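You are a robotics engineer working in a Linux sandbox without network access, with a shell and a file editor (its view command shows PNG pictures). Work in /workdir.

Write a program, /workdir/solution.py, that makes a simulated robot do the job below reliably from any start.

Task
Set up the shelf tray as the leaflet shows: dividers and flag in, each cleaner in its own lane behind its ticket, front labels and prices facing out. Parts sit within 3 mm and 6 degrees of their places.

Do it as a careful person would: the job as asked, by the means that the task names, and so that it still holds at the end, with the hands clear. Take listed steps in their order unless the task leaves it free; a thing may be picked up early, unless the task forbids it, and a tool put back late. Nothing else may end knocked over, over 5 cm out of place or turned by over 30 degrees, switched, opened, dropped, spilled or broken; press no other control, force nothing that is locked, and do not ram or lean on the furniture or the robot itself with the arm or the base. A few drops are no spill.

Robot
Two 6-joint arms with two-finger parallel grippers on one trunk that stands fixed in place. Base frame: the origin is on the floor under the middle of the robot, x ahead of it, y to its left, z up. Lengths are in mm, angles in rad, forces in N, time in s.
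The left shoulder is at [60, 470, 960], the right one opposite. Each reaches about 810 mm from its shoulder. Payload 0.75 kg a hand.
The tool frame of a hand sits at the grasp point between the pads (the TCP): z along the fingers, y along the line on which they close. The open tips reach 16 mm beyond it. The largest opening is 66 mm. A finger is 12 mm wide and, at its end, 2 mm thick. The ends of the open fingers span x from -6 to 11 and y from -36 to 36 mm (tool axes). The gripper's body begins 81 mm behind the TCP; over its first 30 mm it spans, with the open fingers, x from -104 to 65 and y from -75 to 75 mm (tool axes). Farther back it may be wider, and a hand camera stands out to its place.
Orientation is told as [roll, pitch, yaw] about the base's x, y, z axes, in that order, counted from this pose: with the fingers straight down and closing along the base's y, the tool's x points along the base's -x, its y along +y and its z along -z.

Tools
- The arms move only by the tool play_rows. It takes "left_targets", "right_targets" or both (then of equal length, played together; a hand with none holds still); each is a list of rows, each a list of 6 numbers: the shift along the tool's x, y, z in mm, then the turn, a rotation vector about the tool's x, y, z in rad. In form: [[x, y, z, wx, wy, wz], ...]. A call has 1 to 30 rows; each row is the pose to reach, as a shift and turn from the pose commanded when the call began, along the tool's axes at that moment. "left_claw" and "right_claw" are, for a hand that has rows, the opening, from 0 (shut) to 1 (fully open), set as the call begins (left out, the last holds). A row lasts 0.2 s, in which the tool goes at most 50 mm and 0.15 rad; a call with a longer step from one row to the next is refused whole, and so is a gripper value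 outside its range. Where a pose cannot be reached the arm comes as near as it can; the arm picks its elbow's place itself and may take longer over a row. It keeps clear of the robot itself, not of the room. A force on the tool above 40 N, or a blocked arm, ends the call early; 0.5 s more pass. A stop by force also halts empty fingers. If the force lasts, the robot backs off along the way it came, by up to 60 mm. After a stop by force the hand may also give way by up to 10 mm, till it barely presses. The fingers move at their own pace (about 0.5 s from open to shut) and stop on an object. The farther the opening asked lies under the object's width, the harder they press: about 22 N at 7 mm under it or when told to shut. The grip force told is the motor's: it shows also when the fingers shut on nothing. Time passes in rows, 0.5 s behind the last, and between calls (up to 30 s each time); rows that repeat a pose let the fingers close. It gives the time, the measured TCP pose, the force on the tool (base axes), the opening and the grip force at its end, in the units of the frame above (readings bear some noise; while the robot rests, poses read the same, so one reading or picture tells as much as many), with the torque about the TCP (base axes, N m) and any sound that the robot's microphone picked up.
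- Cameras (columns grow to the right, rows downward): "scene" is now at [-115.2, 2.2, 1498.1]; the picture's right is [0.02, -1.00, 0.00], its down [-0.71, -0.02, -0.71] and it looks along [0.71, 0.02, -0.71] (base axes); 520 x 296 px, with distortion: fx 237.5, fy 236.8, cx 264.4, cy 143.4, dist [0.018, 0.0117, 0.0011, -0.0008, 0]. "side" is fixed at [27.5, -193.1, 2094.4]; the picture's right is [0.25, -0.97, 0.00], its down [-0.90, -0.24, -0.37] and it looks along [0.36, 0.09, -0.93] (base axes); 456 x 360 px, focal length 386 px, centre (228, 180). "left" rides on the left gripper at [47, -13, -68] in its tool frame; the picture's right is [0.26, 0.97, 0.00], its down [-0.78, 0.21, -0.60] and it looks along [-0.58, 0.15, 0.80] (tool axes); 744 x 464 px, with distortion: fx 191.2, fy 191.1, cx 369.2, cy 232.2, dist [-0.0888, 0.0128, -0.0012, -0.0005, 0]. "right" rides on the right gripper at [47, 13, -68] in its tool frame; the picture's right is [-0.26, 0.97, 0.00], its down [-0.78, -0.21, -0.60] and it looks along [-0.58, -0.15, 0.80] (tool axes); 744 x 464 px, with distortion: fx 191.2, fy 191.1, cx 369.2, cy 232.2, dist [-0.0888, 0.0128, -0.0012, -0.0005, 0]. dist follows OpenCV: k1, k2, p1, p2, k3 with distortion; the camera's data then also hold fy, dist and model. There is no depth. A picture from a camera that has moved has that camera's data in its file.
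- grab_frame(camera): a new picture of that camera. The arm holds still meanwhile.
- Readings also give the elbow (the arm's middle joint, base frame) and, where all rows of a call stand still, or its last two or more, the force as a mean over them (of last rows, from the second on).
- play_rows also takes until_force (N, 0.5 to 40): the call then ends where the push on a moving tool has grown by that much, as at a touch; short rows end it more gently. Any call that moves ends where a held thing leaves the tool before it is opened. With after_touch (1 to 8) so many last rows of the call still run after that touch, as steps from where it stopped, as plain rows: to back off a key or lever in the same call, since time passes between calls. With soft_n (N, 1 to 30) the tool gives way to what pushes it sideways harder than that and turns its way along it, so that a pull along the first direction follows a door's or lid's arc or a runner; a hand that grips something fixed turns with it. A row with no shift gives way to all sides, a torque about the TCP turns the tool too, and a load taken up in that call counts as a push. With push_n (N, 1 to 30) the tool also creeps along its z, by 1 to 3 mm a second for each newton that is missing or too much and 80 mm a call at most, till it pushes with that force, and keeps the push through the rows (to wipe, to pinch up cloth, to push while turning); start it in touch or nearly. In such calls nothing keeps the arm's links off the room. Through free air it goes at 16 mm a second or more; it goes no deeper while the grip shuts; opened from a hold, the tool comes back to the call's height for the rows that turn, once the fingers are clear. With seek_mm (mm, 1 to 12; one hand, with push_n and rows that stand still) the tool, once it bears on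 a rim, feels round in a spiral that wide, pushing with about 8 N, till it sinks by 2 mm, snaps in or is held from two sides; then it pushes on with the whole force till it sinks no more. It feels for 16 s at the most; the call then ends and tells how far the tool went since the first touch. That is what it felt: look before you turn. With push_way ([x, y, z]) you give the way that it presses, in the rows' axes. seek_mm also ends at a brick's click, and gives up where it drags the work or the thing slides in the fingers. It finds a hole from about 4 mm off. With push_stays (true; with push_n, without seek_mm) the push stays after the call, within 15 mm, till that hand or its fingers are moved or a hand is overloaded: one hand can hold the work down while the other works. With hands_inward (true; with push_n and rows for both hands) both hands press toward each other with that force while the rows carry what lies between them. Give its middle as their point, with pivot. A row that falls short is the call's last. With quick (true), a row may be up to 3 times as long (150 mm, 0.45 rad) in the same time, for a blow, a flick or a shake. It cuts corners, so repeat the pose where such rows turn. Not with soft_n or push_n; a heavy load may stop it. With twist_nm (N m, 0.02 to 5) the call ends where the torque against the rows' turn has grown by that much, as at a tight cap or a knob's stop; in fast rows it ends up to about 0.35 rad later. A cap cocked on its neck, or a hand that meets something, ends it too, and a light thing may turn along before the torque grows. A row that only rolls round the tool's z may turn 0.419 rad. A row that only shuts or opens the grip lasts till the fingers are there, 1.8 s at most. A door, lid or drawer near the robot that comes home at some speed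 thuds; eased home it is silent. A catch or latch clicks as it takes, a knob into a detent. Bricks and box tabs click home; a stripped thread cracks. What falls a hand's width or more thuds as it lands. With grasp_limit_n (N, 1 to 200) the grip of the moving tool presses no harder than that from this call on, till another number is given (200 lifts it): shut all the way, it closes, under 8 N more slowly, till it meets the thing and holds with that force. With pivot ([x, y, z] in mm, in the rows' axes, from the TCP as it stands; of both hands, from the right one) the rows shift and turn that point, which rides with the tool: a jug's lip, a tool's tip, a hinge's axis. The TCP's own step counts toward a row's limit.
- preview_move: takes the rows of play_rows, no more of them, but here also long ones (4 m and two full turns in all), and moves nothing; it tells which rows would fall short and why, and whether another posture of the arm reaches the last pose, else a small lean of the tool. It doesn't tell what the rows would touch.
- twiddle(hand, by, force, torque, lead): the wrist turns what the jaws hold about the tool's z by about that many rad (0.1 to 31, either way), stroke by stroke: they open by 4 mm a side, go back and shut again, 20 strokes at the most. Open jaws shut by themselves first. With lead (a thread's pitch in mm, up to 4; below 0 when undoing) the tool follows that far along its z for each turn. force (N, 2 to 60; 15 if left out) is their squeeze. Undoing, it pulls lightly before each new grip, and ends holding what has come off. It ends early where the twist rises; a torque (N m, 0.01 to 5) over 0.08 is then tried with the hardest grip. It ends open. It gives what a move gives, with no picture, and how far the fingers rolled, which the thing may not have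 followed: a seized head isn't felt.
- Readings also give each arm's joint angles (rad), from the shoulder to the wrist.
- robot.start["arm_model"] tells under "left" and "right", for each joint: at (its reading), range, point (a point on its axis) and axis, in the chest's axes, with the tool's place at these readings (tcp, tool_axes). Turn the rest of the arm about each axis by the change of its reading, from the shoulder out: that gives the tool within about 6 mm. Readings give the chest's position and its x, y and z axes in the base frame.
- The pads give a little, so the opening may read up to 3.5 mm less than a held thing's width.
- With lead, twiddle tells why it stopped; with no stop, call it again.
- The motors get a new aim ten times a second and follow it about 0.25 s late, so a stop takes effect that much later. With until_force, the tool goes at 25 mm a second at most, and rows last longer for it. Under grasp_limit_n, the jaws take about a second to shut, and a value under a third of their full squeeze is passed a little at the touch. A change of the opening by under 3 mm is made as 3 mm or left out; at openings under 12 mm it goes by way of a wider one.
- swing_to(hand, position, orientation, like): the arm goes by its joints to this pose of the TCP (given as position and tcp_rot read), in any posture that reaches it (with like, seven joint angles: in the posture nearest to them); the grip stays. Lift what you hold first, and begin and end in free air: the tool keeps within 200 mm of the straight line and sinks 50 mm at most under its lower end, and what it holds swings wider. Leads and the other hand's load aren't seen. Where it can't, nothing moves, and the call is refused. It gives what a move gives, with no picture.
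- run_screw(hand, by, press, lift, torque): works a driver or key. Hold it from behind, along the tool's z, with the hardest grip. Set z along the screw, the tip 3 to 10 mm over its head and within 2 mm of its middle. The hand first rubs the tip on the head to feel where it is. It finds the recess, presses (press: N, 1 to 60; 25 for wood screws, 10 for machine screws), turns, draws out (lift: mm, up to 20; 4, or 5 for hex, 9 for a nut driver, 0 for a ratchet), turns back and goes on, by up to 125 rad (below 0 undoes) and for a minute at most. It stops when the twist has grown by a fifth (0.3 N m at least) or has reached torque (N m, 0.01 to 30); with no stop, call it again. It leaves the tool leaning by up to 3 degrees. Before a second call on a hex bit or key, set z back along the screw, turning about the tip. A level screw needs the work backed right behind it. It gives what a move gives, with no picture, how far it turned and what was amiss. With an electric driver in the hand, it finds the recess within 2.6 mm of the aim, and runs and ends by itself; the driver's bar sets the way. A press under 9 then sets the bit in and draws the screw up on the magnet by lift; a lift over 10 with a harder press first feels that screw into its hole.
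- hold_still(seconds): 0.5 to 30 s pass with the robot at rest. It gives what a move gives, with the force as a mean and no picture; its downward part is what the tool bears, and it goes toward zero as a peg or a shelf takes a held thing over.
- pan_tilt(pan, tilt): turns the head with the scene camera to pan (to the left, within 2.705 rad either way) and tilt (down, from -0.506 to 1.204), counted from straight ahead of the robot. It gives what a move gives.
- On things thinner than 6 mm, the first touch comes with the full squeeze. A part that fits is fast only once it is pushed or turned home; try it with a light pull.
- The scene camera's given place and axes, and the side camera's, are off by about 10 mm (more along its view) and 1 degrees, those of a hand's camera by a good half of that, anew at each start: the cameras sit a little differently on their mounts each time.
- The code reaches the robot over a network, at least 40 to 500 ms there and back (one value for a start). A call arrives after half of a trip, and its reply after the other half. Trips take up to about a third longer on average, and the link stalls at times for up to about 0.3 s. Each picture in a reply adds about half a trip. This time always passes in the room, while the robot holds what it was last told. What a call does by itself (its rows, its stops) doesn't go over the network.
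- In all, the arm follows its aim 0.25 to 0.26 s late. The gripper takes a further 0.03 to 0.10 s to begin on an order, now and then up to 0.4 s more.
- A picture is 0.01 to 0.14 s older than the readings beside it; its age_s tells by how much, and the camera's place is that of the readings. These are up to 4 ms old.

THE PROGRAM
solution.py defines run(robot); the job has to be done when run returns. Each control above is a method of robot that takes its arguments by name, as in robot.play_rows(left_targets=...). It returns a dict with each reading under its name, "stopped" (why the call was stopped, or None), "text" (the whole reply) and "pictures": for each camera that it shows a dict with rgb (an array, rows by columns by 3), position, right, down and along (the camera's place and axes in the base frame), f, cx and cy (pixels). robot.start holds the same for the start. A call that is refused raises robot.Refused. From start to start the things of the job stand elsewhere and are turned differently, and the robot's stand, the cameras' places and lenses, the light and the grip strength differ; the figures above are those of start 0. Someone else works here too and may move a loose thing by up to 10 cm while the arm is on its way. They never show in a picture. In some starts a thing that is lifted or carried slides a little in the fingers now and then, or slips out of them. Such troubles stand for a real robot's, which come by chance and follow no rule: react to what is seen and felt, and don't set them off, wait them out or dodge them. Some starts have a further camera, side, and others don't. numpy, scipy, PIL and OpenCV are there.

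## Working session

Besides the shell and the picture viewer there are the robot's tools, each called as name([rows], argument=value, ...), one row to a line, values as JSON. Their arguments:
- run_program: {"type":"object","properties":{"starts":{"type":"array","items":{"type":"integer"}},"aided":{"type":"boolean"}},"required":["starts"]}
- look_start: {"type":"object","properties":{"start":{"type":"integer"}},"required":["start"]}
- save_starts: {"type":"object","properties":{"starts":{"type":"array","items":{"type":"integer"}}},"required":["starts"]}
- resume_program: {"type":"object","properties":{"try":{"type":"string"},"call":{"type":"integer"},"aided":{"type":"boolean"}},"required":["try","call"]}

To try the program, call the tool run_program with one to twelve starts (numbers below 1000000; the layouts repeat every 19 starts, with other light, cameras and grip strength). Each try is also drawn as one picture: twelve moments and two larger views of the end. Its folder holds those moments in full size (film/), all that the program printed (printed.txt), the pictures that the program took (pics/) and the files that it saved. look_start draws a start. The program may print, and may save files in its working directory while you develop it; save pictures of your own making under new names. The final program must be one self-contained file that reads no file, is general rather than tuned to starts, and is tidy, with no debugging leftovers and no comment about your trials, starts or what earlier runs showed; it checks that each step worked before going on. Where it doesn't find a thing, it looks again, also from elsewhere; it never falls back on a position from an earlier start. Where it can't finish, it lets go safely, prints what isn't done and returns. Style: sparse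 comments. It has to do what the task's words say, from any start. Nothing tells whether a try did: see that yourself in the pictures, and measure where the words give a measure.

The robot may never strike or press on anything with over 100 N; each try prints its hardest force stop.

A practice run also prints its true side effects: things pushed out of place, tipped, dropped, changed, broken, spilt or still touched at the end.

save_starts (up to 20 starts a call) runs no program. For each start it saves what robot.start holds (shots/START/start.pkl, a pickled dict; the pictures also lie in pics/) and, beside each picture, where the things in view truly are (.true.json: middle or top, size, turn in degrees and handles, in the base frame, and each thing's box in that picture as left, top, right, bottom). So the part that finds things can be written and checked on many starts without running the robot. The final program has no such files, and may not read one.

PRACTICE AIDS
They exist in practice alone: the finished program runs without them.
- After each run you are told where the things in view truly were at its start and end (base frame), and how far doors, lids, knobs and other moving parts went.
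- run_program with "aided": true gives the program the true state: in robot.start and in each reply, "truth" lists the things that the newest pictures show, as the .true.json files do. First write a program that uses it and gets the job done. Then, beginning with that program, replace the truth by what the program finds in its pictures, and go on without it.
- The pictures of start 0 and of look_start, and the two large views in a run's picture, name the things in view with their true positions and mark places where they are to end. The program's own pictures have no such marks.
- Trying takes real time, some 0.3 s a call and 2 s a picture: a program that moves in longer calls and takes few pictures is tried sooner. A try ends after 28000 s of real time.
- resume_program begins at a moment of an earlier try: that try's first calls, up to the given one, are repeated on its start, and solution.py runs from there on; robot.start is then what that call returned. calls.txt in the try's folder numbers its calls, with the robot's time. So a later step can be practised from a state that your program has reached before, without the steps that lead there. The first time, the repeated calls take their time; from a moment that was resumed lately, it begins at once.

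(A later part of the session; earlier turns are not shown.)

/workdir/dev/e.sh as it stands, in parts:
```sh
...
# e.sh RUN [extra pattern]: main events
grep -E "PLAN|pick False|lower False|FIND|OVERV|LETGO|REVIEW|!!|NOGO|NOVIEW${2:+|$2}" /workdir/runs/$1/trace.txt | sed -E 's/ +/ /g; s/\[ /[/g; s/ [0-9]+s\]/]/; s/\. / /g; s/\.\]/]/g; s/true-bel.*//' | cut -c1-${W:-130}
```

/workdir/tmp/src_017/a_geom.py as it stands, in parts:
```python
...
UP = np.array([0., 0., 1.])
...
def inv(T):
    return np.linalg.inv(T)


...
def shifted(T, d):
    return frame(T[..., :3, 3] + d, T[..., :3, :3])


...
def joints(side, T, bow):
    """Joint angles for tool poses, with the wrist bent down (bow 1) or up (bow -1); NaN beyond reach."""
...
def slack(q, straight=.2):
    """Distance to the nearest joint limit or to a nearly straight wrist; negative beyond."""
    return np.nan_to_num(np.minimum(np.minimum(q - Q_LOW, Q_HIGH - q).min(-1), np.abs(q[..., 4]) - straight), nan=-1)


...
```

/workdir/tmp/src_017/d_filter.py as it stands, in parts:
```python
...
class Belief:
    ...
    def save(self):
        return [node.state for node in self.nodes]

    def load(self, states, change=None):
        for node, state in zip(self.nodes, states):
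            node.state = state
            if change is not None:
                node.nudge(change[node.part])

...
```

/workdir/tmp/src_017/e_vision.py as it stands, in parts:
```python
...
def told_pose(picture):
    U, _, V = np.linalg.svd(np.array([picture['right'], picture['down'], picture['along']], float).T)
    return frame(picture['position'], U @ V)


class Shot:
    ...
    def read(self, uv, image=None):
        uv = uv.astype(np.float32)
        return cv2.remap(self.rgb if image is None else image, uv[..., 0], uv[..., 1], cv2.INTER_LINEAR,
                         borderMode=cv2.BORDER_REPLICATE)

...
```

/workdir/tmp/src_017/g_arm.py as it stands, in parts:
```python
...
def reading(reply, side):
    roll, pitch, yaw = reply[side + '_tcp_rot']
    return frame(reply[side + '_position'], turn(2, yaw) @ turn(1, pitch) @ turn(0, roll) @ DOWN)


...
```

run_program(starts=[637380,764835,21898,767611,445619,489739,598878,271776,930547,51593,264303,364436])

```text
start 637380: the program ran to its end; ended at 1506 s after 774 calls; force stops 0; side effects: none; picture: runs/017_start637380/film.png
truly, at the start (base frame, mm): shelf tray middle [407.0, 86.0, 904.0], turned -99.0 degrees; lane divider middle [371.0, 403.0, 916.0], turned -88.0 degrees; lane divider middle [373.0, 363.0, 916.0], turned -88.0 degrees; lane divider middle [374.0, 323.0, 916.0], turned -88.0 degrees; teal price ticket middle [359.0, 460.0, 909.0], turned -88.0 degrees; yellow price ticket middle [312.0, 529.0, 909.0], turned -88.0 degrees; purple price ticket middle [314.0, 458.0, 909.0], turned -88.0 degrees; green price ticket middle [357.0, 531.0, 909.0], turned -88.0 degrees; offer flag middle [417.0, 523.0, 1001.0], turned -88.0 degrees; small bathroom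 cleaner bottle middle [364.0, -161.0, 969.0], turned -83.0 degrees; small floor cleaner jug middle [366.0, -255.0, 973.0], turned -94.0 degrees; small bleach bottle middle [368.0, -346.0, 956.0], turned -19.0 degrees; small toilet cleaner bottle middle [371.0, -422.0, 959.0], turned -113.0 degrees; small toilet cleaner bottle middle [450.0, -163.0, 959.0], turned 83.0 degrees; small bleach bottle middle [452.0, -248.0, 956.0], turned -129.0 degrees; small bathroom cleaner bottle middle [454.0, -319.0, 969.0], turned -9.0 degrees
truly, at the end (base frame, mm): shelf tray middle [407.0, 86.0, 904.0], turned -99.0 degrees; lane divider middle [420.0, 164.0, 921.0], turned -100.0 degrees; lane divider middle [408.0, 93.0, 921.0], turned -99.0 degrees; lane divider middle [391.0, -8.0, 921.0], turned -99.0 degrees; teal price ticket middle [347.0, 218.0, 913.0], turned -99.0 degrees; yellow price ticket middle [335.0, 141.0, 913.0], turned -99.0 degrees; purple price ticket middle [320.0, 55.0, 913.0], turned -99.0 degrees; green price ticket middle [306.0, -29.0, 913.0], turned -99.0 degrees; offer flag middle [487.0, 73.0, 1005.0], turned -100.0 degrees; small bathroom cleaner bottle middle [434.0, 125.0, 978.0], turned -99.0 degrees; small floor cleaner jug middle [425.0, 40.0, 981.0], turned -98.0 degrees; small bleach bottle middle [415.0, -47.0, 964.0], turned -99.0 degrees; small toilet cleaner bottle middle [446.0, 201.0, 967.0], turned -100.0 degrees; small toilet cleaner bottle middle [394.0, 211.0, 967.0], turned -99.0 degrees; small bleach bottle middle [356.0, -36.0, 964.0], turned -99.0 degrees; small bathroom cleaner bottle middle [379.0, 134.0, 978.0], turned -99.0 degrees
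The tray is set up.

start 764835: the program ran to its end; ended at 1651 s after 762 calls; force stops 0; side effects: none; picture: runs/017_start764835/film.png
truly, at the start (base frame, mm): shelf tray middle [415.0, 52.0, 904.0], turned -97.0 degrees; lane divider middle [373.0, 404.0, 916.0], turned -89.0 degrees; lane divider middle [373.0, 364.0, 916.0], turned -89.0 degrees; lane divider middle [374.0, 324.0, 916.0], turned -89.0 degrees; teal price ticket middle [362.0, 461.0, 909.0], turned -89.0 degrees; yellow price ticket middle [316.0, 532.0, 909.0], turned -89.0 degrees; purple price ticket middle [317.0, 461.0, 909.0], turned -89.0 degrees; green price ticket middle [361.0, 532.0, 909.0], turned -89.0 degrees; offer flag middle [421.0, 523.0, 1001.0], turned -89.0 degrees; small bathroom cleaner bottle middle [364.0, -206.0, 969.0], turned -89.0 degrees; small floor cleaner jug middle [356.0, -300.0, 973.0], turned -100.0 degrees; small bleach bottle middle [348.0, -390.0, 956.0], turned -25.0 degrees; small toilet cleaner bottle middle [342.0, -466.0, 959.0], turned -119.0 degrees; small toilet cleaner bottle middle [449.0, -217.0, 959.0], turned 77.0 degrees; small bleach bottle middle [442.0, -302.0, 956.0], turned -135.0 degrees; small bathroom cleaner bottle middle [436.0, -373.0, 969.0], turned -15.0 degrees
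truly, at the end (base frame, mm): shelf tray middle [415.0, 52.0, 904.0], turned -97.0 degrees; lane divider middle [426.0, 130.0, 921.0], turned -97.0 degrees; lane divider middle [417.0, 59.0, 921.0], turned -97.0 degrees; lane divider middle [404.0, -43.0, 921.0], turned -97.0 degrees; teal price ticket middle [350.0, 182.0, 913.0], turned -97.0 degrees; yellow price ticket middle [341.0, 104.0, 913.0], turned -97.0 degrees; purple price ticket middle [330.0, 17.0, 913.0], turned -97.0 degrees; green price ticket middle [320.0, -68.0, 913.0], turned -97.0 degrees; offer flag middle [495.0, 42.0, 1006.0], turned -98.0 degrees; small bathroom cleaner bottle middle [441.0, 92.0, 978.0], turned -97.0 degrees; small floor cleaner jug middle [435.0, 5.0, 981.0], turned -96.0 degrees; small bleach bottle middle [431.0, -80.0, 964.0], turned -97.0 degrees; small toilet cleaner bottle middle [450.0, 169.0, 967.0], turned -97.0 degrees; small toilet cleaner bottle middle [396.0, 177.0, 967.0], turned -96.0 degrees; small bleach bottle middle [370.0, -73.0, 964.0], turned -97.0 degrees; small bathroom cleaner bottle middle [385.0, 98.0, 978.0], turned -97.0 degrees
The tray is set up.

start 21898: the program ran to its end; ended at 1591 s after 755 calls; force stops 0; side effects: none; picture: runs/017_start21898/film.png
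truly, at the start (base frame, mm): shelf tray middle [361.0, 21.0, 904.0], turned -98.0 degrees; lane divider middle [339.0, 350.0, 916.0], turned -88.0 degrees; lane divider middle [341.0, 310.0, 916.0], turned -88.0 degrees; lane divider middle [342.0, 270.0, 916.0], turned -88.0 degrees; teal price ticket middle [327.0, 406.0, 909.0], turned -88.0 degrees; yellow price ticket middle [279.0, 476.0, 909.0], turned -88.0 degrees; purple price ticket middle [282.0, 405.0, 909.0], turned -88.0 degrees; green price ticket middle [324.0, 477.0, 909.0], turned -88.0 degrees; offer flag middle [384.0, 470.0, 1001.0], turned -88.0 degrees; small bathroom cleaner bottle middle [347.0, -219.0, 969.0], turned -86.0 degrees; small floor cleaner jug middle [343.0, -313.0, 973.0], turned -97.0 degrees; small bleach bottle middle [340.0, -404.0, 956.0], turned -22.0 degrees; small toilet cleaner bottle middle [338.0, -480.0, 959.0], turned -116.0 degrees; small toilet cleaner bottle middle [433.0, -227.0, 959.0], turned 80.0 degrees; small bleach bottle middle [429.0, -311.0, 956.0], turned -132.0 degrees; small bathroom cleaner bottle middle [427.0, -382.0, 969.0], turned -12.0 degrees
truly, at the end (base frame, mm): shelf tray middle [361.0, 21.0, 904.0], turned -98.0 degrees; lane divider middle [372.0, 100.0, 921.0], turned -98.0 degrees; lane divider middle [363.0, 28.0, 921.0], turned -98.0 degrees; lane divider middle [348.0, -73.0, 921.0], turned -98.0 degrees; teal price ticket middle [298.0, 152.0, 913.0], turned -98.0 degrees; yellow price ticket middle [288.0, 75.0, 913.0], turned -98.0 degrees; purple price ticket middle [275.0, -11.0, 913.0], turned -98.0 degrees; green price ticket middle [263.0, -96.0, 913.0], turned -98.0 degrees; offer flag middle [442.0, 10.0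, 1005.0], turned -99.0 degrees; small bathroom cleaner bottle middle [388.0, 62.0, 978.0], turned -98.0 degrees; small floor cleaner jug middle [379.0, -26.0, 981.0], turned -98.0 degrees; small bleach bottle middle [375.0, -111.0, 964.0], turned -98.0 degrees; small toilet cleaner bottle middle [399.0, 139.0, 967.0], turned -98.0 degrees; small toilet cleaner bottle middle [344.0, 146.0, 967.0], turned -98.0 degrees; small bleach bottle middle [314.0, -103.0, 964.0], turned -98.0 degrees; small bathroom cleaner bottle middle [332.0, 68.0, 978.0], turned -98.0 degrees
The tray is set up.

start 767611: the program ran to its end; ended at 1362 s after 701 calls; force stops 0; side effects: none; picture: runs/017_start767611/film.png
truly, at the start (base frame, mm): shelf tray middle [396.0, -4.0, 904.0], turned -92.0 degrees; lane divider middle [385.0, 300.0, 916.0], turned -90.0 degrees; lane divider middle [385.0, 260.0, 916.0], turned -90.0 degrees; lane divider middle [385.0, 220.0, 916.0], turned -90.0 degrees; teal price ticket middle [375.0, 357.0, 909.0], turned -90.0 degrees; yellow price ticket middle [330.0, 428.0, 909.0], turned -90.0 degrees; purple price ticket middle [330.0, 357.0, 909.0], turned -90.0 degrees; green price ticket middle [375.0, 428.0, 909.0], turned -90.0 degrees; offer flag middle [435.0, 418.0, 1001.0], turned -90.0 degrees; small bathroom cleaner bottle middle [367.0, -295.0, 969.0], turned -88.0 degrees; small floor cleaner jug middle [361.0, -389.0, 973.0], turned -99.0 degrees; small bleach bottle middle [354.0, -480.0, 956.0], turned -24.0 degrees; small toilet cleaner bottle middle [350.0, -556.0, 959.0], turned -118.0 degrees; small toilet cleaner bottle middle [453.0, -305.0, 959.0], turned 78.0 degrees; small bleach bottle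 middle [447.0, -390.0, 956.0], turned -134.0 degrees; small bathroom cleaner bottle middle [442.0, -461.0, 969.0], turned -14.0 degrees
truly, at the end (base frame, mm): shelf tray middle [396.0, -4.0, 904.0], turned -92.0 degrees; lane divider middle [399.0, 76.0, 921.0], turned -92.0 degrees; lane divider middle [396.0, 4.0, 921.0], turned -92.0 degrees; lane divider middle [392.0, -98.0, 921.0], turned -92.0 degrees; teal price ticket middle [321.0, 121.0, 913.0], turned -93.0 degrees; yellow price ticket middle [317.0, 42.0, 913.0], turned -92.0 degrees; purple price ticket middle [314.0, -44.0, 913.0], turned -92.0 degrees; green price ticket middle [311.0, -128.0, 913.0], turned -92.0 degrees; offer flag middle [478.0, -7.0, 1005.0], turned -92.0 degrees; small bathroom cleaner bottle middle [420.0, 38.0, 978.0], turned -92.0 degrees; small floor cleaner jug middle [417.0, -48.0, 981.0], turned -92.0 degrees; small bleach bottle middle [422.0, -133.0, 964.0], turned -94.0 degrees; small toilet cleaner bottle middle [422.0, 117.0, 967.0], turned -92.0 degrees; small toilet cleaner bottle middle [368.0, 119.0, 967.0], turned -92.0 degrees; small bleach bottle middle [362.0, -132.0, 964.0], turned -93.0 degrees; small bathroom cleaner bottle middle [363.0, 41.0, 978.0], turned -93.0 degrees
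The tray is set up.

start 445619: the program ran to its end; ended at 1568 s after 780 calls; force stops 0; side effects: none; picture: runs/017_start445619/film.png
truly, at the start (base frame, mm): shelf tray middle [428.0, 52.0, 904.0], turned -93.0 degrees; lane divider middle [380.0, 351.0, 916.0], turned -87.0 degrees; lane divider middle [382.0, 311.0, 916.0], turned -87.0 degrees; lane divider middle [384.0, 271.0, 916.0], turned -87.0 degrees; teal price ticket middle [367.0, 408.0, 909.0], turned -87.0 degrees; yellow price ticket middle [319.0, 476.0, 909.0], turned -87.0 degrees; purple price ticket middle [322.0, 405.0, 909.0], turned -87.0 degrees; green price ticket middle [364.0, 479.0, 909.0], turned -87.0 degrees; offer flag middle [424.0, 472.0, 1001.0], turned -87.0 degrees; small bathroom cleaner bottle middle [357.0, -220.0, 969.0], turned -79.0 degrees; small floor cleaner jug middle [365.0, -313.0, 973.0], turned -90.0 degrees; small bleach bottle middle [374.0, -404.0, 956.0], turned -15.0 degrees; small toilet cleaner bottle middle [382.0, -479.0, 959.0], turned -109.0 degrees; small toilet cleaner bottle middle [443.0, -216.0, 959.0], turned 87.0 degrees; small bleach bottle middle [451.0, -300.0, 956.0], turned -125.0 degrees; small bathroom cleaner bottle middle [457.0, -371.0, 969.0], turned -5.0 degrees
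truly, at the end (base frame, mm): shelf tray middle [428.0, 52.0, 904.0], turned -93.0 degrees; lane divider middle [433.0, 131.0, 921.0], turned -93.0 degrees; lane divider middle [429.0, 59.0, 921.0], turned -93.0 degrees; lane divider middle [423.0, -43.0, 921.0], turned -93.0 degrees; teal price ticket middle [354.0, 178.0, 913.0], turned -93.0 degrees; yellow price ticket middle [350.0, 99.0, 913.0], turned -93.0 degrees; purple price ticket middle [346.0, 12.0, 913.0], turned -93.0 degrees; green price ticket middle [341.0, -73.0, 913.0], turned -93.0 degrees; offer flag middle [510.0, 47.0, 1005.0], turned -93.0 degrees; small bathroom cleaner bottle middle [450.0, 94.0, 978.0], turned -94.0 degrees; small floor cleaner jug middle [450.0, 8.0, 981.0], turned -93.0 degrees; small bleach bottle middle [452.0, -78.0, 964.0], turned -93.0 degrees; small toilet cleaner bottle middle [454.0, 171.0, 967.0], turned -92.0 degrees; small toilet cleaner bottle middle [401.0, 175.0, 967.0], turned -92.0 degrees; small bleach bottle middle [392.0, -75.0, 964.0], turned -93.0 degrees; small bathroom cleaner bottle middle [396.0, 97.0, 978.0], turned -92.0 degrees
The tray is set up.

start 489739: the program ran to its end; ended at 1435 s after 723 calls; force stops 0; side effects: none; picture: runs/017_start489739/film.png
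truly, at the start (base frame, mm): shelf tray middle [438.0, -6.0, 904.0], turned -86.0 degrees; lane divider middle [427.0, 299.0, 916.0], turned -96.0 degrees; lane divider middle [423.0, 259.0, 916.0], turned -96.0 degrees; lane divider middle [419.0, 219.0, 916.0], turned -96.0 degrees; teal price ticket middle [423.0, 356.0, 909.0], turned -96.0 degrees; yellow price ticket middle [385.0, 431.0, 909.0], turned -96.0 degrees; purple price ticket middle [378.0, 361.0, 909.0], turned -96.0 degrees; green price ticket middle [429.0, 427.0, 909.0], turned -96.0 degrees; offer flag middle [488.0, 411.0, 1001.0], turned -96.0 degrees; small bathroom cleaner bottle middle [438.0, -256.0, 969.0], turned -80.0 degrees; small floor cleaner jug middle [444.0, -350.0, 973.0], turned -91.0 degrees; small bleach bottle middle [450.0, -441.0, 956.0], turned -16.0 degrees; small toilet cleaner bottle middle [455.0, -517.0, 959.0], turned -110.0 degrees; small toilet cleaner bottle middle [524.0, -255.0, 959.0], turned 86.0 degrees; small bleach bottle middle [530.0, -340.0, 956.0], turned -126.0 degrees; small bathroom cleaner bottle middle [534.0, -411.0, 969.0], turned -6.0 degrees
truly, at the end (base frame, mm): shelf tray middle [438.0, -6.0, 904.0], turned -86.0 degrees; lane divider middle [433.0, 73.0, 921.0], turned -86.0 degrees; lane divider middle [437.0, 0.0, 921.0], turned -86.0 degrees; lane divider middle [445.0, -100.0, 921.0], turned -86.0 degrees; teal price ticket middle [350.0, 109.0, 913.0], turned -86.0 degrees; yellow price ticket middle [355.0, 31.0, 913.0], turned -86.0 degrees; purple price ticket middle [361.0, -56.0, 913.0], turned -86.0 degrees; green price ticket middle [366.0, -140.0, 913.0], turned -86.0 degrees; offer flag middle [520.0, -1.0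, 1005.0], turned -86.0 degrees; small bathroom cleaner bottle middle [456.0, 37.0, 978.0], turned -87.0 degrees; small floor cleaner jug middle [463.0, -49.0, 981.0], turned -86.0 degrees; small bleach bottle middle [478.0, -134.0, 964.0], turned -86.0 degrees; small toilet cleaner bottle middle [450.0, 115.0, 967.0], turned -85.0 degrees; small toilet cleaner bottle middle [396.0, 113.0, 967.0], turned -86.0 degrees; small bleach bottle middle [417.0, -137.0, 964.0], turned -87.0 degrees; small bathroom cleaner bottle middle [402.0, 34.0, 978.0], turned -87.0 degrees
The tray is set up.

start 598878: the program ran to its end; ended at 1767 s after 820 calls; force stops 0; side effects: none; picture: runs/017_start598878/film.png
truly, at the start (base frame, mm): shelf tray middle [381.0, 39.0, 904.0], turned -89.0 degrees; lane divider middle [379.0, 355.0, 916.0], turned -91.0 degrees; lane divider middle [378.0, 315.0, 916.0], turned -91.0 degrees; lane divider middle [377.0, 275.0, 916.0], turned -91.0 degrees; teal price ticket middle [371.0, 412.0, 909.0], turned -91.0 degrees; yellow price ticket middle [327.0, 484.0, 909.0], turned -91.0 degrees; purple price ticket middle [326.0, 413.0, 909.0], turned -91.0 degrees; green price ticket middle [372.0, 483.0, 909.0], turned -91.0 degrees; offer flag middle [432.0, 471.0, 1001.0], turned -91.0 degrees; small bathroom cleaner bottle middle [394.0, -212.0, 969.0], turned -92.0 degrees; small floor cleaner jug middle [381.0, -305.0, 973.0], turned -103.0 degrees; small bleach bottle middle [368.0, -395.0, 956.0], turned -28.0 degrees; small toilet cleaner bottle middle [359.0, -471.0, 959.0], turned -122.0 degrees; small toilet cleaner bottle middle [478.0, -228.0, 959.0], turned 74.0 degrees; small bleach bottle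 middle [467.0, -312.0, 956.0], turned -138.0 degrees; small bathroom cleaner bottle middle [457.0, -382.0, 969.0], turned -18.0 degrees
truly, at the end (base frame, mm): shelf tray middle [381.0, 39.0, 904.0], turned -89.0 degrees; lane divider middle [380.0, 118.0, 921.0], turned -89.0 degrees; lane divider middle [381.0, 46.0, 921.0], turned -89.0 degrees; lane divider middle [383.0, -56.0, 921.0], turned -89.0 degrees; teal price ticket middle [299.0, 158.0, 913.0], turned -89.0 degrees; yellow price ticket middle [300.0, 80.0, 913.0], turned -89.0 degrees; purple price ticket middle [301.0, -6.0, 913.0], turned -89.0 degrees; green price ticket middle [303.0, -92.0, 913.0], turned -89.0 degrees; offer flag middle [463.0, 40.0, 1005.0], turned -89.0 degrees; small bathroom cleaner bottle middle [401.0, 82.0, 978.0], turned -89.0 degrees; small floor cleaner jug middle [405.0, -5.0, 981.0], turned -89.0 degrees; small bleach bottle middle [414.0, -90.0, 964.0], turned -90.0 degrees; small toilet cleaner bottle middle [400.0, 160.0, 967.0], turned -89.0 degrees; small toilet cleaner bottle middle [345.0, 160.0, 967.0], turned -88.0 degrees; small bleach bottle middle [353.0, -91.0, 964.0], turned -89.0 degrees; small bathroom cleaner bottle middle [346.0, 82.0, 978.0], turned -89.0 degrees
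The tray is set up.

start 271776: the program ran to its end; ended at 1669 s after 807 calls; force stops 0; side effects: none; picture: runs/017_start271776/film.png
truly, at the start (base frame, mm): shelf tray middle [494.0, -1.0, 904.0], turned -87.0 degrees; lane divider middle [490.0, 298.0, 916.0], turned -90.0 degrees; lane divider middle [490.0, 258.0, 916.0], turned -90.0 degrees; lane divider middle [490.0, 218.0, 916.0], turned -90.0 degrees; teal price ticket middle [481.0, 355.0, 909.0], turned -90.0 degrees; yellow price ticket middle [436.0, 426.0, 909.0], turned -90.0 degrees; purple price ticket middle [436.0, 355.0, 909.0], turned -90.0 degrees; green price ticket middle [481.0, 426.0, 909.0], turned -90.0 degrees; offer flag middle [541.0, 416.0, 1001.0], turned -90.0 degrees; small bathroom cleaner bottle middle [450.0, -276.0, 969.0], turned -76.0 degrees; small floor cleaner jug middle [463.0, -369.0, 973.0], turned -87.0 degrees; small bleach bottle middle [476.0, -459.0, 956.0], turned -12.0 degrees; small toilet cleaner bottle middle [488.0, -534.0, 959.0], turned -106.0 degrees; small toilet cleaner bottle middle [536.0, -268.0, 959.0], turned 90.0 degrees; small bleach bottle middle [548.0, -352.0, 956.0], turned -122.0 degrees; small bathroom cleaner bottle middle [558.0, -422.0, 969.0], turned -2.0 degrees
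truly, at the end (base frame, mm): shelf tray middle [494.0, -1.0, 904.0], turned -87.0 degrees; lane divider middle [491.0, 78.0, 921.0], turned -87.0 degrees; lane divider middle [493.0, 6.0, 921.0], turned -87.0 degrees; lane divider middle [499.0, -95.0, 921.0], turned -87.0 degrees; teal price ticket middle [407.0, 116.0, 913.0], turned -87.0 degrees; yellow price ticket middle [411.0, 38.0, 913.0], turned -87.0 degrees; purple price ticket middle [416.0, -49.0, 913.0], turned -87.0 degrees; green price ticket middle [421.0, -134.0, 913.0], turned -87.0 degrees; offer flag middle [576.0, 3.0, 1005.0], turned -87.0 degrees; small bathroom cleaner bottle middle [512.0, 43.0, 978.0], turned -87.0 degrees; small floor cleaner jug middle [520.0, -43.0, 981.0], turned -87.0 degrees; small bleach bottle middle [473.0, -457.0, 956.0], turned 0.0 degrees; small toilet cleaner bottle middle [509.0, 123.0, 967.0], turned -86.0 degrees; small toilet cleaner bottle middle [536.0, -268.0, 959.0], turned 90.0 degrees; small bleach bottle middle [548.0, -352.0, 956.0], turned -122.0 degrees; small bathroom cleaner bottle middle [558.0, -422.0, 969.0], turned -2.0 degrees
Not done: toilet cleaner, bathroom cleaner, floor cleaner, bleach, bleach (the bleach does not stay in its place).

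start 930547: the program ran to its end; ended at 1603 s after 787 calls; force stops 0; side effects: none; picture: runs/017_start930547/film.png
truly, at the start (base frame, mm): shelf tray middle [471.0, -22.0, 904.0], turned -94.0 degrees; lane divider middle [435.0, 300.0, 916.0], turned -90.0 degrees; lane divider middle [435.0, 260.0, 916.0], turned -90.0 degrees; lane divider middle [435.0, 220.0, 916.0], turned -90.0 degrees; teal price ticket middle [425.0, 357.0, 909.0], turned -90.0 degrees; yellow price ticket middle [380.0, 428.0, 909.0], turned -90.0 degrees; purple price ticket middle [380.0, 357.0, 909.0], turned -90.0 degrees; green price ticket middle [425.0, 428.0, 909.0], turned -90.0 degrees; offer flag middle [485.0, 418.0, 1001.0], turned -90.0 degrees; small bathroom cleaner bottle middle [408.0, -300.0, 969.0], turned -85.0 degrees; small floor cleaner jug middle [406.0, -394.0, 973.0], turned -96.0 degrees; small bleach bottle middle [404.0, -485.0, 956.0], turned -21.0 degrees; small toilet cleaner bottle middle [403.0, -561.0, 959.0], turned -115.0 degrees; small toilet cleaner bottle middle [494.0, -306.0, 959.0], turned 81.0 degrees; small bleach bottle middle [492.0, -391.0, 956.0], turned -131.0 degrees; small bathroom cleaner bottle middle [490.0, -462.0, 969.0], turned -11.0 degrees
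truly, at the end (base frame, mm): shelf tray middle [471.0, -22.0, 904.0], turned -94.0 degrees; lane divider middle [476.0, 57.0, 921.0], turned -94.0 degrees; lane divider middle [472.0, -15.0, 921.0], turned -94.0 degrees; lane divider middle [464.0, -117.0, 921.0], turned -94.0 degrees; teal price ticket middle [399.0, 104.0, 913.0], turned -94.0 degrees; yellow price ticket middle [394.0, 26.0, 913.0], turned -94.0 degrees; purple price ticket middle [388.0, -61.0, 913.0], turned -94.0 degrees; green price ticket middle [383.0, -146.0, 913.0], turned -94.0 degrees; offer flag middle [552.0, -28.0, 1005.0], turned -94.0 degrees; small bathroom cleaner bottle middle [494.0, 20.0, 978.0], turned -94.0 degrees; small floor cleaner jug middle [492.0, -69.0, 981.0], turned -94.0 degrees; small bleach bottle middle [493.0, -153.0, 964.0], turned -94.0 degrees; small toilet cleaner bottle middle [500.0, 97.0, 967.0], turned -94.0 degrees; small toilet cleaner bottle middle [445.0, 102.0, 967.0], turned -93.0 degrees; small bleach bottle middle [433.0, -149.0, 964.0], turned -93.0 degrees; small bathroom cleaner bottle middle [440.0, 23.0, 978.0], turned -94.0 degrees
The tray is set up.

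start 51593: the program ran to its end; ended at 1488 s after 703 calls; force stops 0; side effects: none; picture: runs/017_start51593/film.png
truly, at the start (base frame, mm): shelf tray middle [390.0, 103.0, 904.0], turned -89.0 degrees; lane divider middle [373.0, 411.0, 916.0], turned -92.0 degrees; lane divider middle [371.0, 371.0, 916.0], turned -92.0 degrees; lane divider middle [370.0, 331.0, 916.0], turned -92.0 degrees; teal price ticket middle [365.0, 469.0, 909.0], turned -92.0 degrees; yellow price ticket middle [322.0, 541.0, 909.0], turned -92.0 degrees; purple price ticket middle [320.0, 470.0, 909.0], turned -92.0 degrees; green price ticket middle [367.0, 540.0, 909.0], turned -92.0 degrees; offer flag middle [427.0, 528.0, 1001.0], turned -92.0 degrees; small bathroom cleaner bottle middle [356.0, -169.0, 969.0], turned -79.0 degrees; small floor cleaner jug middle [363.0, -263.0, 973.0], turned -90.0 degrees; small bleach bottle middle [371.0, -353.0, 956.0], turned -15.0 degrees; small toilet cleaner bottle middle [378.0, -429.0, 959.0], turned -109.0 degrees; small toilet cleaner bottle middle [442.0, -166.0, 959.0], turned 87.0 degrees; small bleach bottle middle [449.0, -251.0, 956.0], turned -125.0 degrees; small bathroom cleaner bottle middle [455.0, -321.0, 969.0], turned -5.0 degrees
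truly, at the end (base frame, mm): shelf tray middle [390.0, 103.0, 904.0], turned -89.0 degrees; lane divider middle [388.0, 182.0, 921.0], turned -89.0 degrees; lane divider middle [389.0, 110.0, 921.0], turned -89.0 degrees; lane divider middle [391.0, 8.0, 921.0], turned -89.0 degrees; teal price ticket middle [307.0, 223.0, 913.0], turned -89.0 degrees; yellow price ticket middle [308.0, 145.0, 913.0], turned -89.0 degrees; purple price ticket middle [310.0, 58.0, 913.0], turned -89.0 degrees; green price ticket middle [311.0, -27.0, 913.0], turned -89.0 degrees; offer flag middle [471.0, 104.0, 1005.0], turned -89.0 degrees; small bathroom cleaner bottle middle [409.0, 146.0, 978.0], turned -89.0 degrees; small floor cleaner jug middle [414.0, 60.0, 981.0], turned -89.0 degrees; small bleach bottle middle [422.0, -26.0, 964.0], turned -90.0 degrees; small toilet cleaner bottle middle [409.0, 224.0, 967.0], turned -89.0 degrees; small toilet cleaner bottle middle [354.0, 224.0, 967.0], turned -89.0 degrees; small bleach bottle middle [363.0, -27.0, 964.0], turned -89.0 degrees; small bathroom cleaner bottle middle [354.0, 146.0, 978.0], turned -89.0 degrees
The tray is set up.

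start 264303: the program ran to its end; ended at 1658 s after 785 calls; force stops 0; side effects: none; picture: runs/017_start264303/film.png
truly, at the start (base frame, mm): shelf tray middle [453.0, 59.0, 904.0], turned -87.0 degrees; lane divider middle [426.0, 399.0, 916.0], turned -91.0 degrees; lane divider middle [425.0, 359.0, 916.0], turned -91.0 degrees; lane divider middle [425.0, 319.0, 916.0], turned -91.0 degrees; teal price ticket middle [417.0, 456.0, 909.0], turned -91.0 degrees; yellow price ticket middle [374.0, 528.0, 909.0], turned -91.0 degrees; purple price ticket middle [372.0, 457.0, 909.0], turned -91.0 degrees; green price ticket middle [419.0, 527.0, 909.0], turned -91.0 degrees; offer flag middle [479.0, 516.0, 1001.0], turned -91.0 degrees; small bathroom cleaner bottle middle [428.0, -196.0, 969.0], turned -91.0 degrees; small floor cleaner jug middle [416.0, -289.0, 973.0], turned -102.0 degrees; small bleach bottle middle [405.0, -379.0, 956.0], turned -27.0 degrees; small toilet cleaner bottle middle [397.0, -455.0, 959.0], turned -121.0 degrees; small toilet cleaner bottle middle [513.0, -210.0, 959.0], turned 75.0 degrees; small bleach bottle middle [502.0, -295.0, 956.0], turned -137.0 degrees; small bathroom cleaner bottle middle [494.0, -365.0, 969.0], turned -17.0 degrees
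truly, at the end (base frame, mm): shelf tray middle [453.0, 59.0, 904.0], turned -87.0 degrees; lane divider middle [449.0, 140.0, 921.0], turned -87.0 degrees; lane divider middle [453.0, 67.0, 921.0], turned -87.0 degrees; lane divider middle [458.0, -36.0, 921.0], turned -87.0 degrees; teal price ticket middle [367.0, 177.0, 913.0], turned -88.0 degrees; yellow price ticket middle [371.0, 98.0, 913.0], turned -87.0 degrees; purple price ticket middle [375.0, 11.0, 913.0], turned -87.0 degrees; green price ticket middle [379.0, -74.0, 913.0], turned -87.0 degrees; offer flag middle [534.0, 63.0, 1005.0], turned -88.0 degrees; small bathroom cleaner bottle middle [471.0, 103.0, 978.0], turned -87.0 degrees; small floor cleaner jug middle [480.0, 17.0, 981.0], turned -86.0 degrees; small bleach bottle middle [489.0, -68.0, 964.0], turned -89.0 degrees; small toilet cleaner bottle middle [469.0, 182.0, 967.0], turned -87.0 degrees; small toilet cleaner bottle middle [412.0, 179.0, 967.0], turned -87.0 degrees; small bleach bottle middle [430.0, -71.0, 964.0], turned -87.0 degrees; small bathroom cleaner bottle middle [416.0, 101.0, 978.0], turned -87.0 degrees
The tray is set up.

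start 364436: the program ran to its end; ended at 1640 s after 812 calls; force stops 0; side effects: none; picture: runs/017_start364436/film.png
truly, at the start (base frame, mm): shelf tray middle [413.0, 40.0, 904.0], turned -89.0 degrees; lane divider middle [388.0, 363.0, 916.0], turned -85.0 degrees; lane divider middle [392.0, 323.0, 916.0], turned -85.0 degrees; lane divider middle [395.0, 283.0, 916.0], turned -85.0 degrees; teal price ticket middle [374.0, 418.0, 909.0], turned -85.0 degrees; yellow price ticket middle [323.0, 485.0, 909.0], turned -85.0 degrees; purple price ticket middle [329.0, 415.0, 909.0], turned -85.0 degrees; green price ticket middle [368.0, 489.0, 909.0], turned -85.0 degrees; offer flag middle [428.0, 484.0, 1001.0], turned -85.0 degrees; small bathroom cleaner bottle middle [368.0, -229.0, 969.0], turned -88.0 degrees; small floor cleaner jug middle [361.0, -323.0, 973.0], turned -99.0 degrees; small bleach bottle middle [355.0, -414.0, 956.0], turned -24.0 degrees; small toilet cleaner bottle middle [350.0, -489.0, 959.0], turned -118.0 degrees; small toilet cleaner bottle middle [454.0, -239.0, 959.0], turned 78.0 degrees; small bleach bottle middle [448.0, -324.0, 956.0], turned -134.0 degrees; small bathroom cleaner bottle middle [443.0, -395.0, 969.0], turned -14.0 degrees
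truly, at the end (base frame, mm): shelf tray middle [413.0, 40.0, 904.0], turned -89.0 degrees; lane divider middle [411.0, 119.0, 921.0], turned -89.0 degrees; lane divider middle [413.0, 47.0, 921.0], turned -89.0 degrees; lane divider middle [415.0, -55.0, 921.0], turned -89.0 degrees; teal price ticket middle [330.0, 160.0, 913.0], turned -89.0 degrees; yellow price ticket middle [332.0, 82.0, 913.0], turned -89.0 degrees; purple price ticket middle [333.0, -6.0, 913.0], turned -89.0 degrees; green price ticket middle [335.0, -91.0, 913.0], turned -89.0 degrees; offer flag middle [494.0, 41.0, 1005.0], turned -90.0 degrees; small bathroom cleaner bottle middle [434.0, 83.0, 978.0], turned -89.0 degrees; small floor cleaner jug middle [438.0, -4.0, 981.0], turned -89.0 degrees; small bleach bottle middle [446.0, -89.0, 964.0], turned -90.0 degrees; small toilet cleaner bottle middle [431.0, 161.0, 967.0], turned -89.0 degrees; small toilet cleaner bottle middle [376.0, 160.0, 967.0], turned -89.0 degrees; small bleach bottle middle [387.0, -89.0, 964.0], turned -89.0 degrees; small bathroom cleaner bottle middle [377.0, 82.0, 978.0], turned -89.0 degrees
The tray is set up.
```

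```bash
cd /workdir; ls runs/017_start271776 runs/017_start271776/film; ls runs/017_start271776/pics | wc -l; ls runs/017_start271776/pics | tail -4; wc -l runs/017_start271776/calls.txt; sed -n 500,506p runs/017_start271776/calls.txt | cut -c1-300; grep -c . runs/017_start271776/printed.txt
```

```text
runs/017_start271776:
calls.txt
film
film.png
pics
printed.txt
solution.py

runs/017_start271776/film:
00_0s.png
01_54s.png
02_112s.png
03_182s.png
04_256s.png
05_393s.png
06_551s.png
07_803s.png
08_941s.png
09_1163s.png
10_1362s.png
11_1669s.png
510
857_left.json
857_left.png
866_left.json
866_left.png
807 runs/017_start271776/calls.txt
500 863.0 s play_rows
501 868.2 s play_rows
502 873.8 s play_rows
503 873.9 s grab_frame
504 877.0 s play_rows
505 878.8 s play_rows
506 880.2 s play_rows
1
```

View /workdir/runs/017_start271776/film.png

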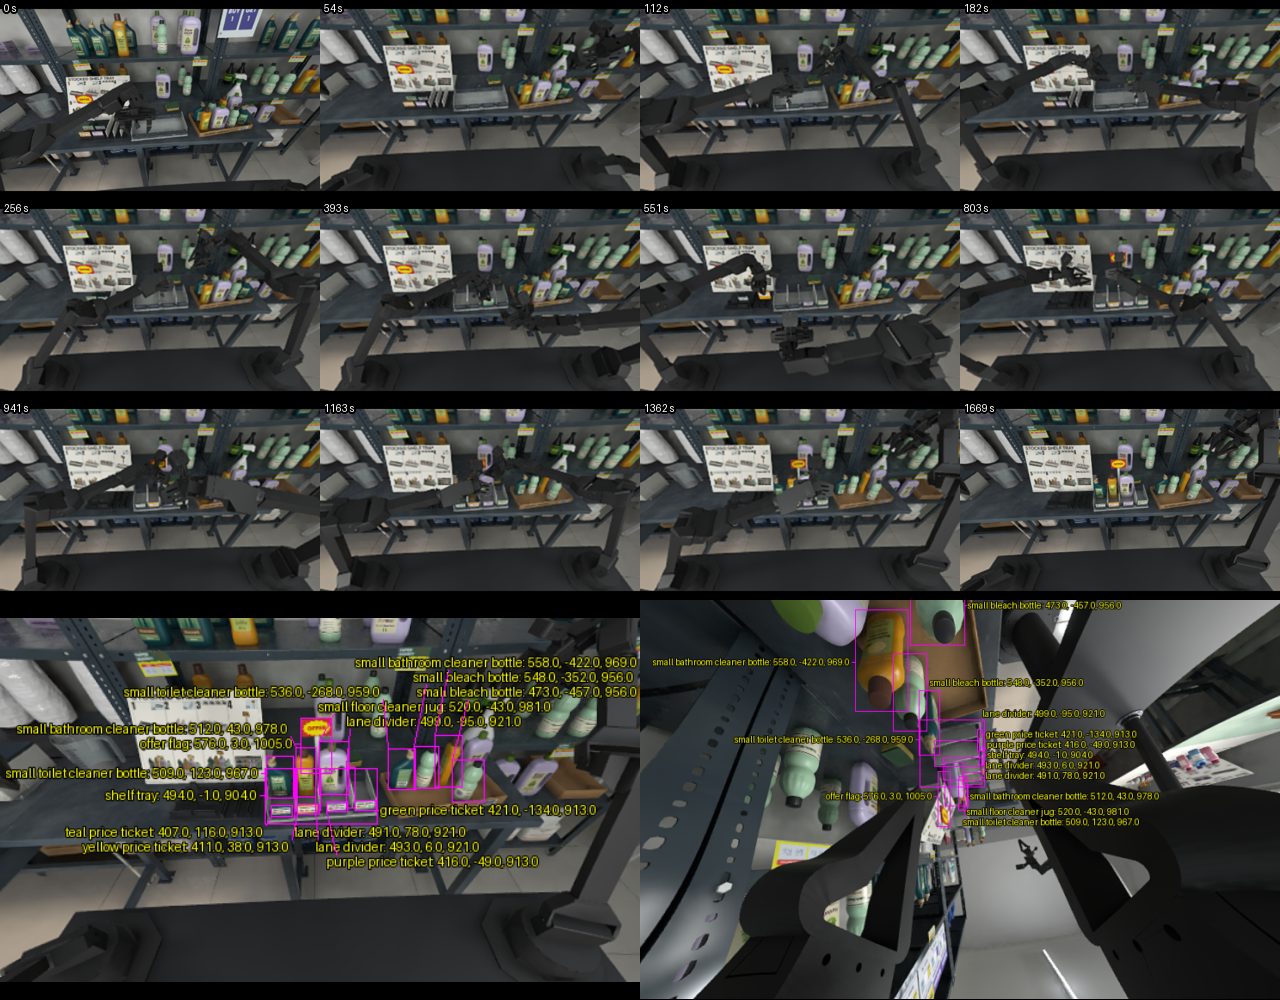

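```bash
cd /workdir && awk '$2>1165' runs/017_start271776/calls.txt | awk '{printf "%s:%d%s ", $1, $2, substr($4,1,1)}' | cut -c1-1500; echo; ls runs/017_start271776/pics/*.png | xargs -n1 basename | sed 's/.png//' | sort -n | awk -F_ '$1>655' | tr '\n' ' '; cat runs/017_start271776/pics/857_left.json | head -c 600
```

```text
665:1166p 666:1168p 667:1171p 668:1171g 669:1171g 670:1175p 671:1177p 672:1179p 673:1179g 674:1179g 675:1183p 676:1185p 677:1187p 678:1188p 679:1190p 680:1192p 681:1192g 682:1192g 683:1196p 684:1201p 685:1202g 686:1204p 687:1206p 688:1208p 689:1208g 690:1211p 691:1212p 692:1214p 693:1216p 694:1216g 695:1216g 696:1221p 697:1222s 698:1223p 699:1225p 700:1230p 701:1234p 702:1238p 703:1242p 704:1247p 705:1251p 706:1251g 707:1256p 708:1260p 709:1265p 710:1268p 711:1272p 712:1276p 713:1281p 714:1285p 715:1286g 716:1290p 717:1295p 718:1299p 719:1303p 720:1306p 721:1310p 722:1315p 723:1320p 724:1320g 725:1325p 726:1330p 727:1334p 728:1338p 729:1342p 730:1346p 731:1352p 732:1357p 733:1357g 734:1362p 735:1366p 736:1371p 737:1375p 738:1379p 739:1383p 740:1388p 741:1393p 742:1394g 743:1398p 744:1403p 745:1407p 746:1411p 747:1415p 748:1419p 749:1425p 750:1430p 751:1430g 752:1435p 753:1440p 754:1444p 755:1448p 756:1452p 757:1456p 758:1462p 759:1467p 760:1467g 761:1471p 762:1477p 763:1483p 764:1487p 765:1491p 766:1495p 767:1500p 768:1505p 769:1506g 770:1510p 771:1516p 772:1521p 773:1525p 774:1529p 775:1533p 776:1539p 777:1544p 778:1544g 779:1548p 780:1554p 781:1559p 782:1563p 783:1567p 784:1571p 785:1576p 786:1582p 787:1582g 788:1586p 789:1592p 790:1597p 791:1601p 792:1605p 793:1609p 794:1615p 795:1620p 796:1620g 797:1624p 798:1630p 799:1635p 800:1639p 801:1643p 802:1647p 803:1653p 804:1658p 805:1658g 806:1663p 807:1669p 

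656_left 660_left 665_right 666_left 669_right 670_left 674_right 675_left 680_right 681_left 686_right 690_right 695_left 696_right 700_left 701_right 705_left 706_right 723_left 724_right 728_left 729_right 736_left 737_right 740_right 744_right 749_left 750_right 762_left 771_left 781_left 790_left 800_left 809_left 819_left 828_left 838_left 847_left 857_left 866_left {"position": [277.0, -157.4, 1055.2], "right": [0.787, 0.5727, -0.2296], "down": [0.0644, 0.294, 0.9537], "along": [0.6136, -0.7653, 0.1944], "f": 191.2, "cx": 369.2, "cy": 232.2, "fy": 191.1, "dist": [-0.0888, 0.0128, -0.0012, -0.0005, 0], "model": "radial", "age_s": 0.037}
```

```bash
cd /workdir && python3 - <<'EOF'
from PIL import Image
import json,glob,numpy as np
d='runs/017_start271776/'
fs=[d+'film/10_1362s.png',d+'film/11_1669s.png']+[d+f'pics/{n}.png' for n in ('744_right','750_right','762_left','771_left')]
ims=[Image.open(f).convert('RGB').resize((620,370)) for f in fs]
S=Image.new('RGB',(1240,1110))
for k,im in enumerate(ims): S.paste(im,(k%2*620,k//2*370))
S.save('tmp/a.png')
for n in ('740_right','744_right','749_left','750_right','762_left','771_left','781_left'):
    j=json.load(open(d+f'pics/{n}.json')); print(n,j['position'],j['along'])
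EOF
```

```text
740_right [468.0, -542.0, 1113.9] [0.1293, 0.939, -0.3186]
744_right [467.7, -542.0, 1068.0] [0.1213, 0.94, -0.3188]
749_left [250.7, -59.5, 1118.1] [0.9934, -0.0988, -0.0581]
750_right [468.7, -542.3, 1111.7] [0.1189, 0.9418, -0.3142]
762_left [239.8, -55.6, 1087.7] [0.6122, -0.7658, 0.1969]
771_left [232.2, -59.8, 1086.3] [0.6103, -0.7676, 0.1961]
781_left [231.1, -59.9, 1086.6] [0.6065, -0.7701, 0.198]
```

View /workdir/tmp/a.png

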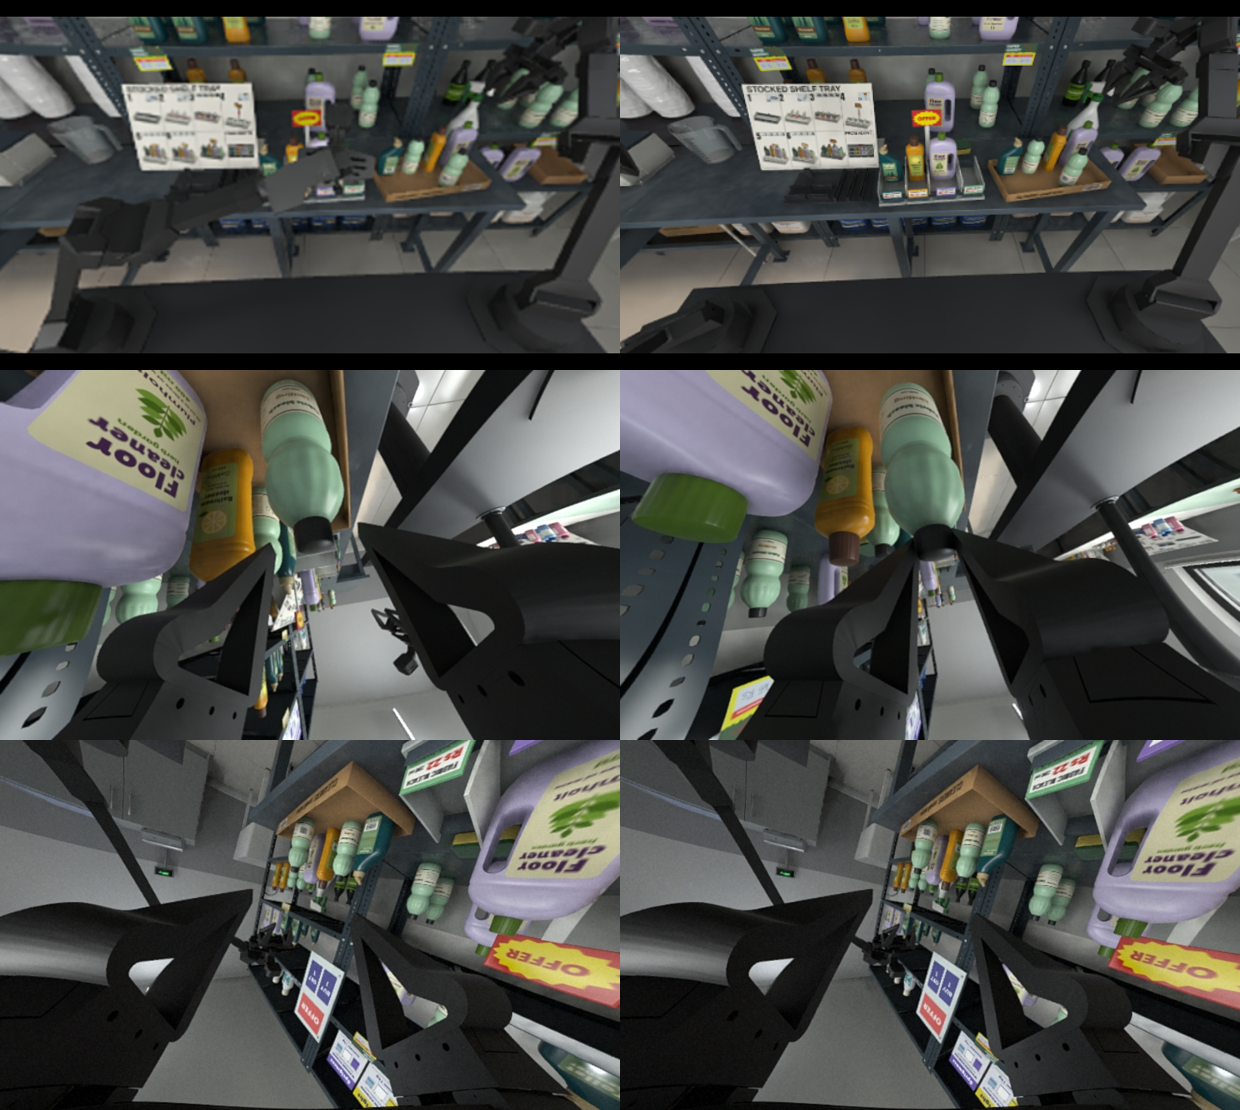

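```bash
cd /workdir && cat > tmp/q1.py <<'EOF'
exec(open('/workdir/dev/w.py').read())
import json
np.set_printoptions(precision=2,suppress=True)
st=pickle.load(open('/workdir/shots/0/start.pkl','rb'))
mount=inv(reading(st,'right'))@told_pose(st['pictures']['right'])
for n in ('744_right','750_right'):
    T=told_pose(json.load(open(f'/workdir/runs/017_start271776/pics/{n}.json')))@inv(mount)
    print(n,T[:3,3],T[:3,2])
    for up in (0,30,60,90,120):
        q=joints('right',shifted(T,up*UP),1); print('  ',up,q,slack(q).round(2))
EOF
python3 tmp/q1.py; cat dev/w.py | head -20
```

```text
744_right [ 478.73 -463.82 1040.04] [-0.02  0.58 -0.81]
   0 [-0.25  0.27  1.4   0.59  1.66 -1.86] 0.46
   30 [-0.25  0.27  1.3   0.6   1.74 -1.8 ] 0.38
   60 [-0.25  0.27  1.19  0.61  1.82 -1.74] 0.3
   90 [-0.25  0.29  1.07  0.63  1.91 -1.68] 0.21
   120 [-0.25  0.33  0.91  0.66  2.01 -1.6 ] 0.11
750_right [ 479.53 -463.96 1084.12] [-0.03  0.58 -0.81]
   0 [-0.25  0.28  1.25  0.61  1.78 -1.77] 0.34
   30 [-0.25  0.29  1.13  0.62  1.87 -1.71] 0.25
   60 [-0.25  0.32  0.99  0.65  1.96 -1.64] 0.16
   90 [-0.25  0.37  0.8   0.69  2.07 -1.55] 0.05
   120 [-0.25  0.47  0.51  0.77  2.21 -1.4 ] -0.09
# truth helpers + model world for tests
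exec(open('/workdir/dev/lab.py').read())
def things(i):
    out=[]
    for f in sorted(glob.glob(f'/workdir/shots/{i%19}/pics/*.true.json')):
        for t in json.load(open(f))['things']:
            if not any(t['name']==o['name'] and t['centre']==o['centre'] for o in out): out.append(t)
    return out
CART=upright(46.2,-32.1,0,rad(5))
PACK=[(1,-8,94,11),(2,0,0,0),(3,8,-90.6,75),(0,15.5,-166,-19),(0,78,97.2,177),(3,85.4,12.4,-35),(1,91.5,-58.2,85),(2,100.6,-145.3,12.4)]
SEAT=dict(teal=(-60,-61),yellow=(-105,10),purple=(-105,-61),green=(-60,10))
def truths(k):
    T=things(k); get=lambda n:[t for t in T if n in t['name']]
    f=get('flag')[0]; J=true_pose(min(get('jug'),key=lambda t:t['centre'][0]))@frame((0,0,-4))
    return true_pose(get('tray')[0]),upright(*f['centre'][:2],876,rad(f['yaw']+90)),J@CART,[(list(CLEANERS)[n],J@upright(x,y,4,rad(a))) for n,x,y,a in PACK]
def off(A,B):
    d=unstep(inv(A)@B); return np.r_[d[:3],np.degrees(d[3:])].round(1)
```

```bash
cd /workdir && for f in runs/01[2-6]_*/trace.txt; do grep -n "held thing left" $f | head -3 | while IFS=: read n rest; do c=$(echo "$rest" | sed -E 's/^\[([0-9]+).*/\1/'); prev=$(head -n $n $f | grep -E "grip .* 0 ->" | tail -1 | sed -E 's/^\[([0-9]+).*/\1/'); pl=$(head -n $n $f | grep PLAN | tail -1 | sed -E 's/.*PLAN //; s/ +/ /g; s/true-bel.*//' | cut -c1-60); sl=$(tail -n +$n $f | grep -m1 SLIPPED | sed -E 's/.*SLIPPED//; s/ +/ /g'); echo "$(basename $(dirname $f)) +$((c-prev)) $(echo "$rest" | grep -oE 'row [0-9]+') | $pl |$sl"; done; done
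```

```text
013_start29 +2 row 6 | toilet cleaner right [ 359. -234. 1018.] az-18 t60T > [ 341. |
013_start32 +2 row 9 | floor cleaner right [ 470. -458. 1063.] az30 t48u > [ 415. 1 |
013_start35 +2 row 8 | bathroom cleaner left [ 432. 82. 1059.] az1 t35u > [ 432. 80 |
013_start36 +2 row 8 | bleach right [ 363. -403. 1035.] az106 t20u > [ 417. -99. 10 |
013_start37 +5 row 1 | divider left [460. 316. 941.] az-0 t35u > [480. -1. 945.] az |
013_start44 +2 row 7 | floor cleaner right [ 458. -405. 1063.] az54 t48u > [ 366. 5 |
013_start46 +2 row 8 | divider left [395. 7. 946.] az2 t25u > [395. 9. 945.] az1 t2 |
014_start29 +2 row 6 | bathroom cleaner right [ 348. -221. 1051.] az63 t20u > [ 325 | bathroom cleaner [ 351.9 -222.4 923.1]
014_start35 +2 row 7 | bathroom cleaner right [ 434. -397. 1049.] az-17 t20T > [ 36 | bathroom cleaner [ 440.4 -398.5 928.1]
015_start108 +2 row 6 | toilet cleaner left [ 452. 19. 1034.] az-43 t35u > [ 465. 19 | toilet cleaner [440.8 9.3 939.9]
015_start111 +5 row 5 | bleach right [ 351. -419. 1035.] az109 t35u > [ 446. -94. 10 | bleach [ 317.7 -419.6 953.5]
015_start98 +2 row 6 | toilet cleaner right [ 405. -550. 1026.] az63 t35u > [ 451.  | toilet cleaner [ 400.4 -564.2 926.9]
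016_start121 +2 row 5 | toilet cleaner right [ 328. -277. 1025.] az95 t48u > [ 321.  | toilet cleaner [ 340.7 -283.4 920.2]
016_start130 +2 row 6 | floor cleaner right [ 356. -324. 1062.] az35 t48u > [ 437. - | floor cleaner [ 360.7 -326.8 926.5]
```

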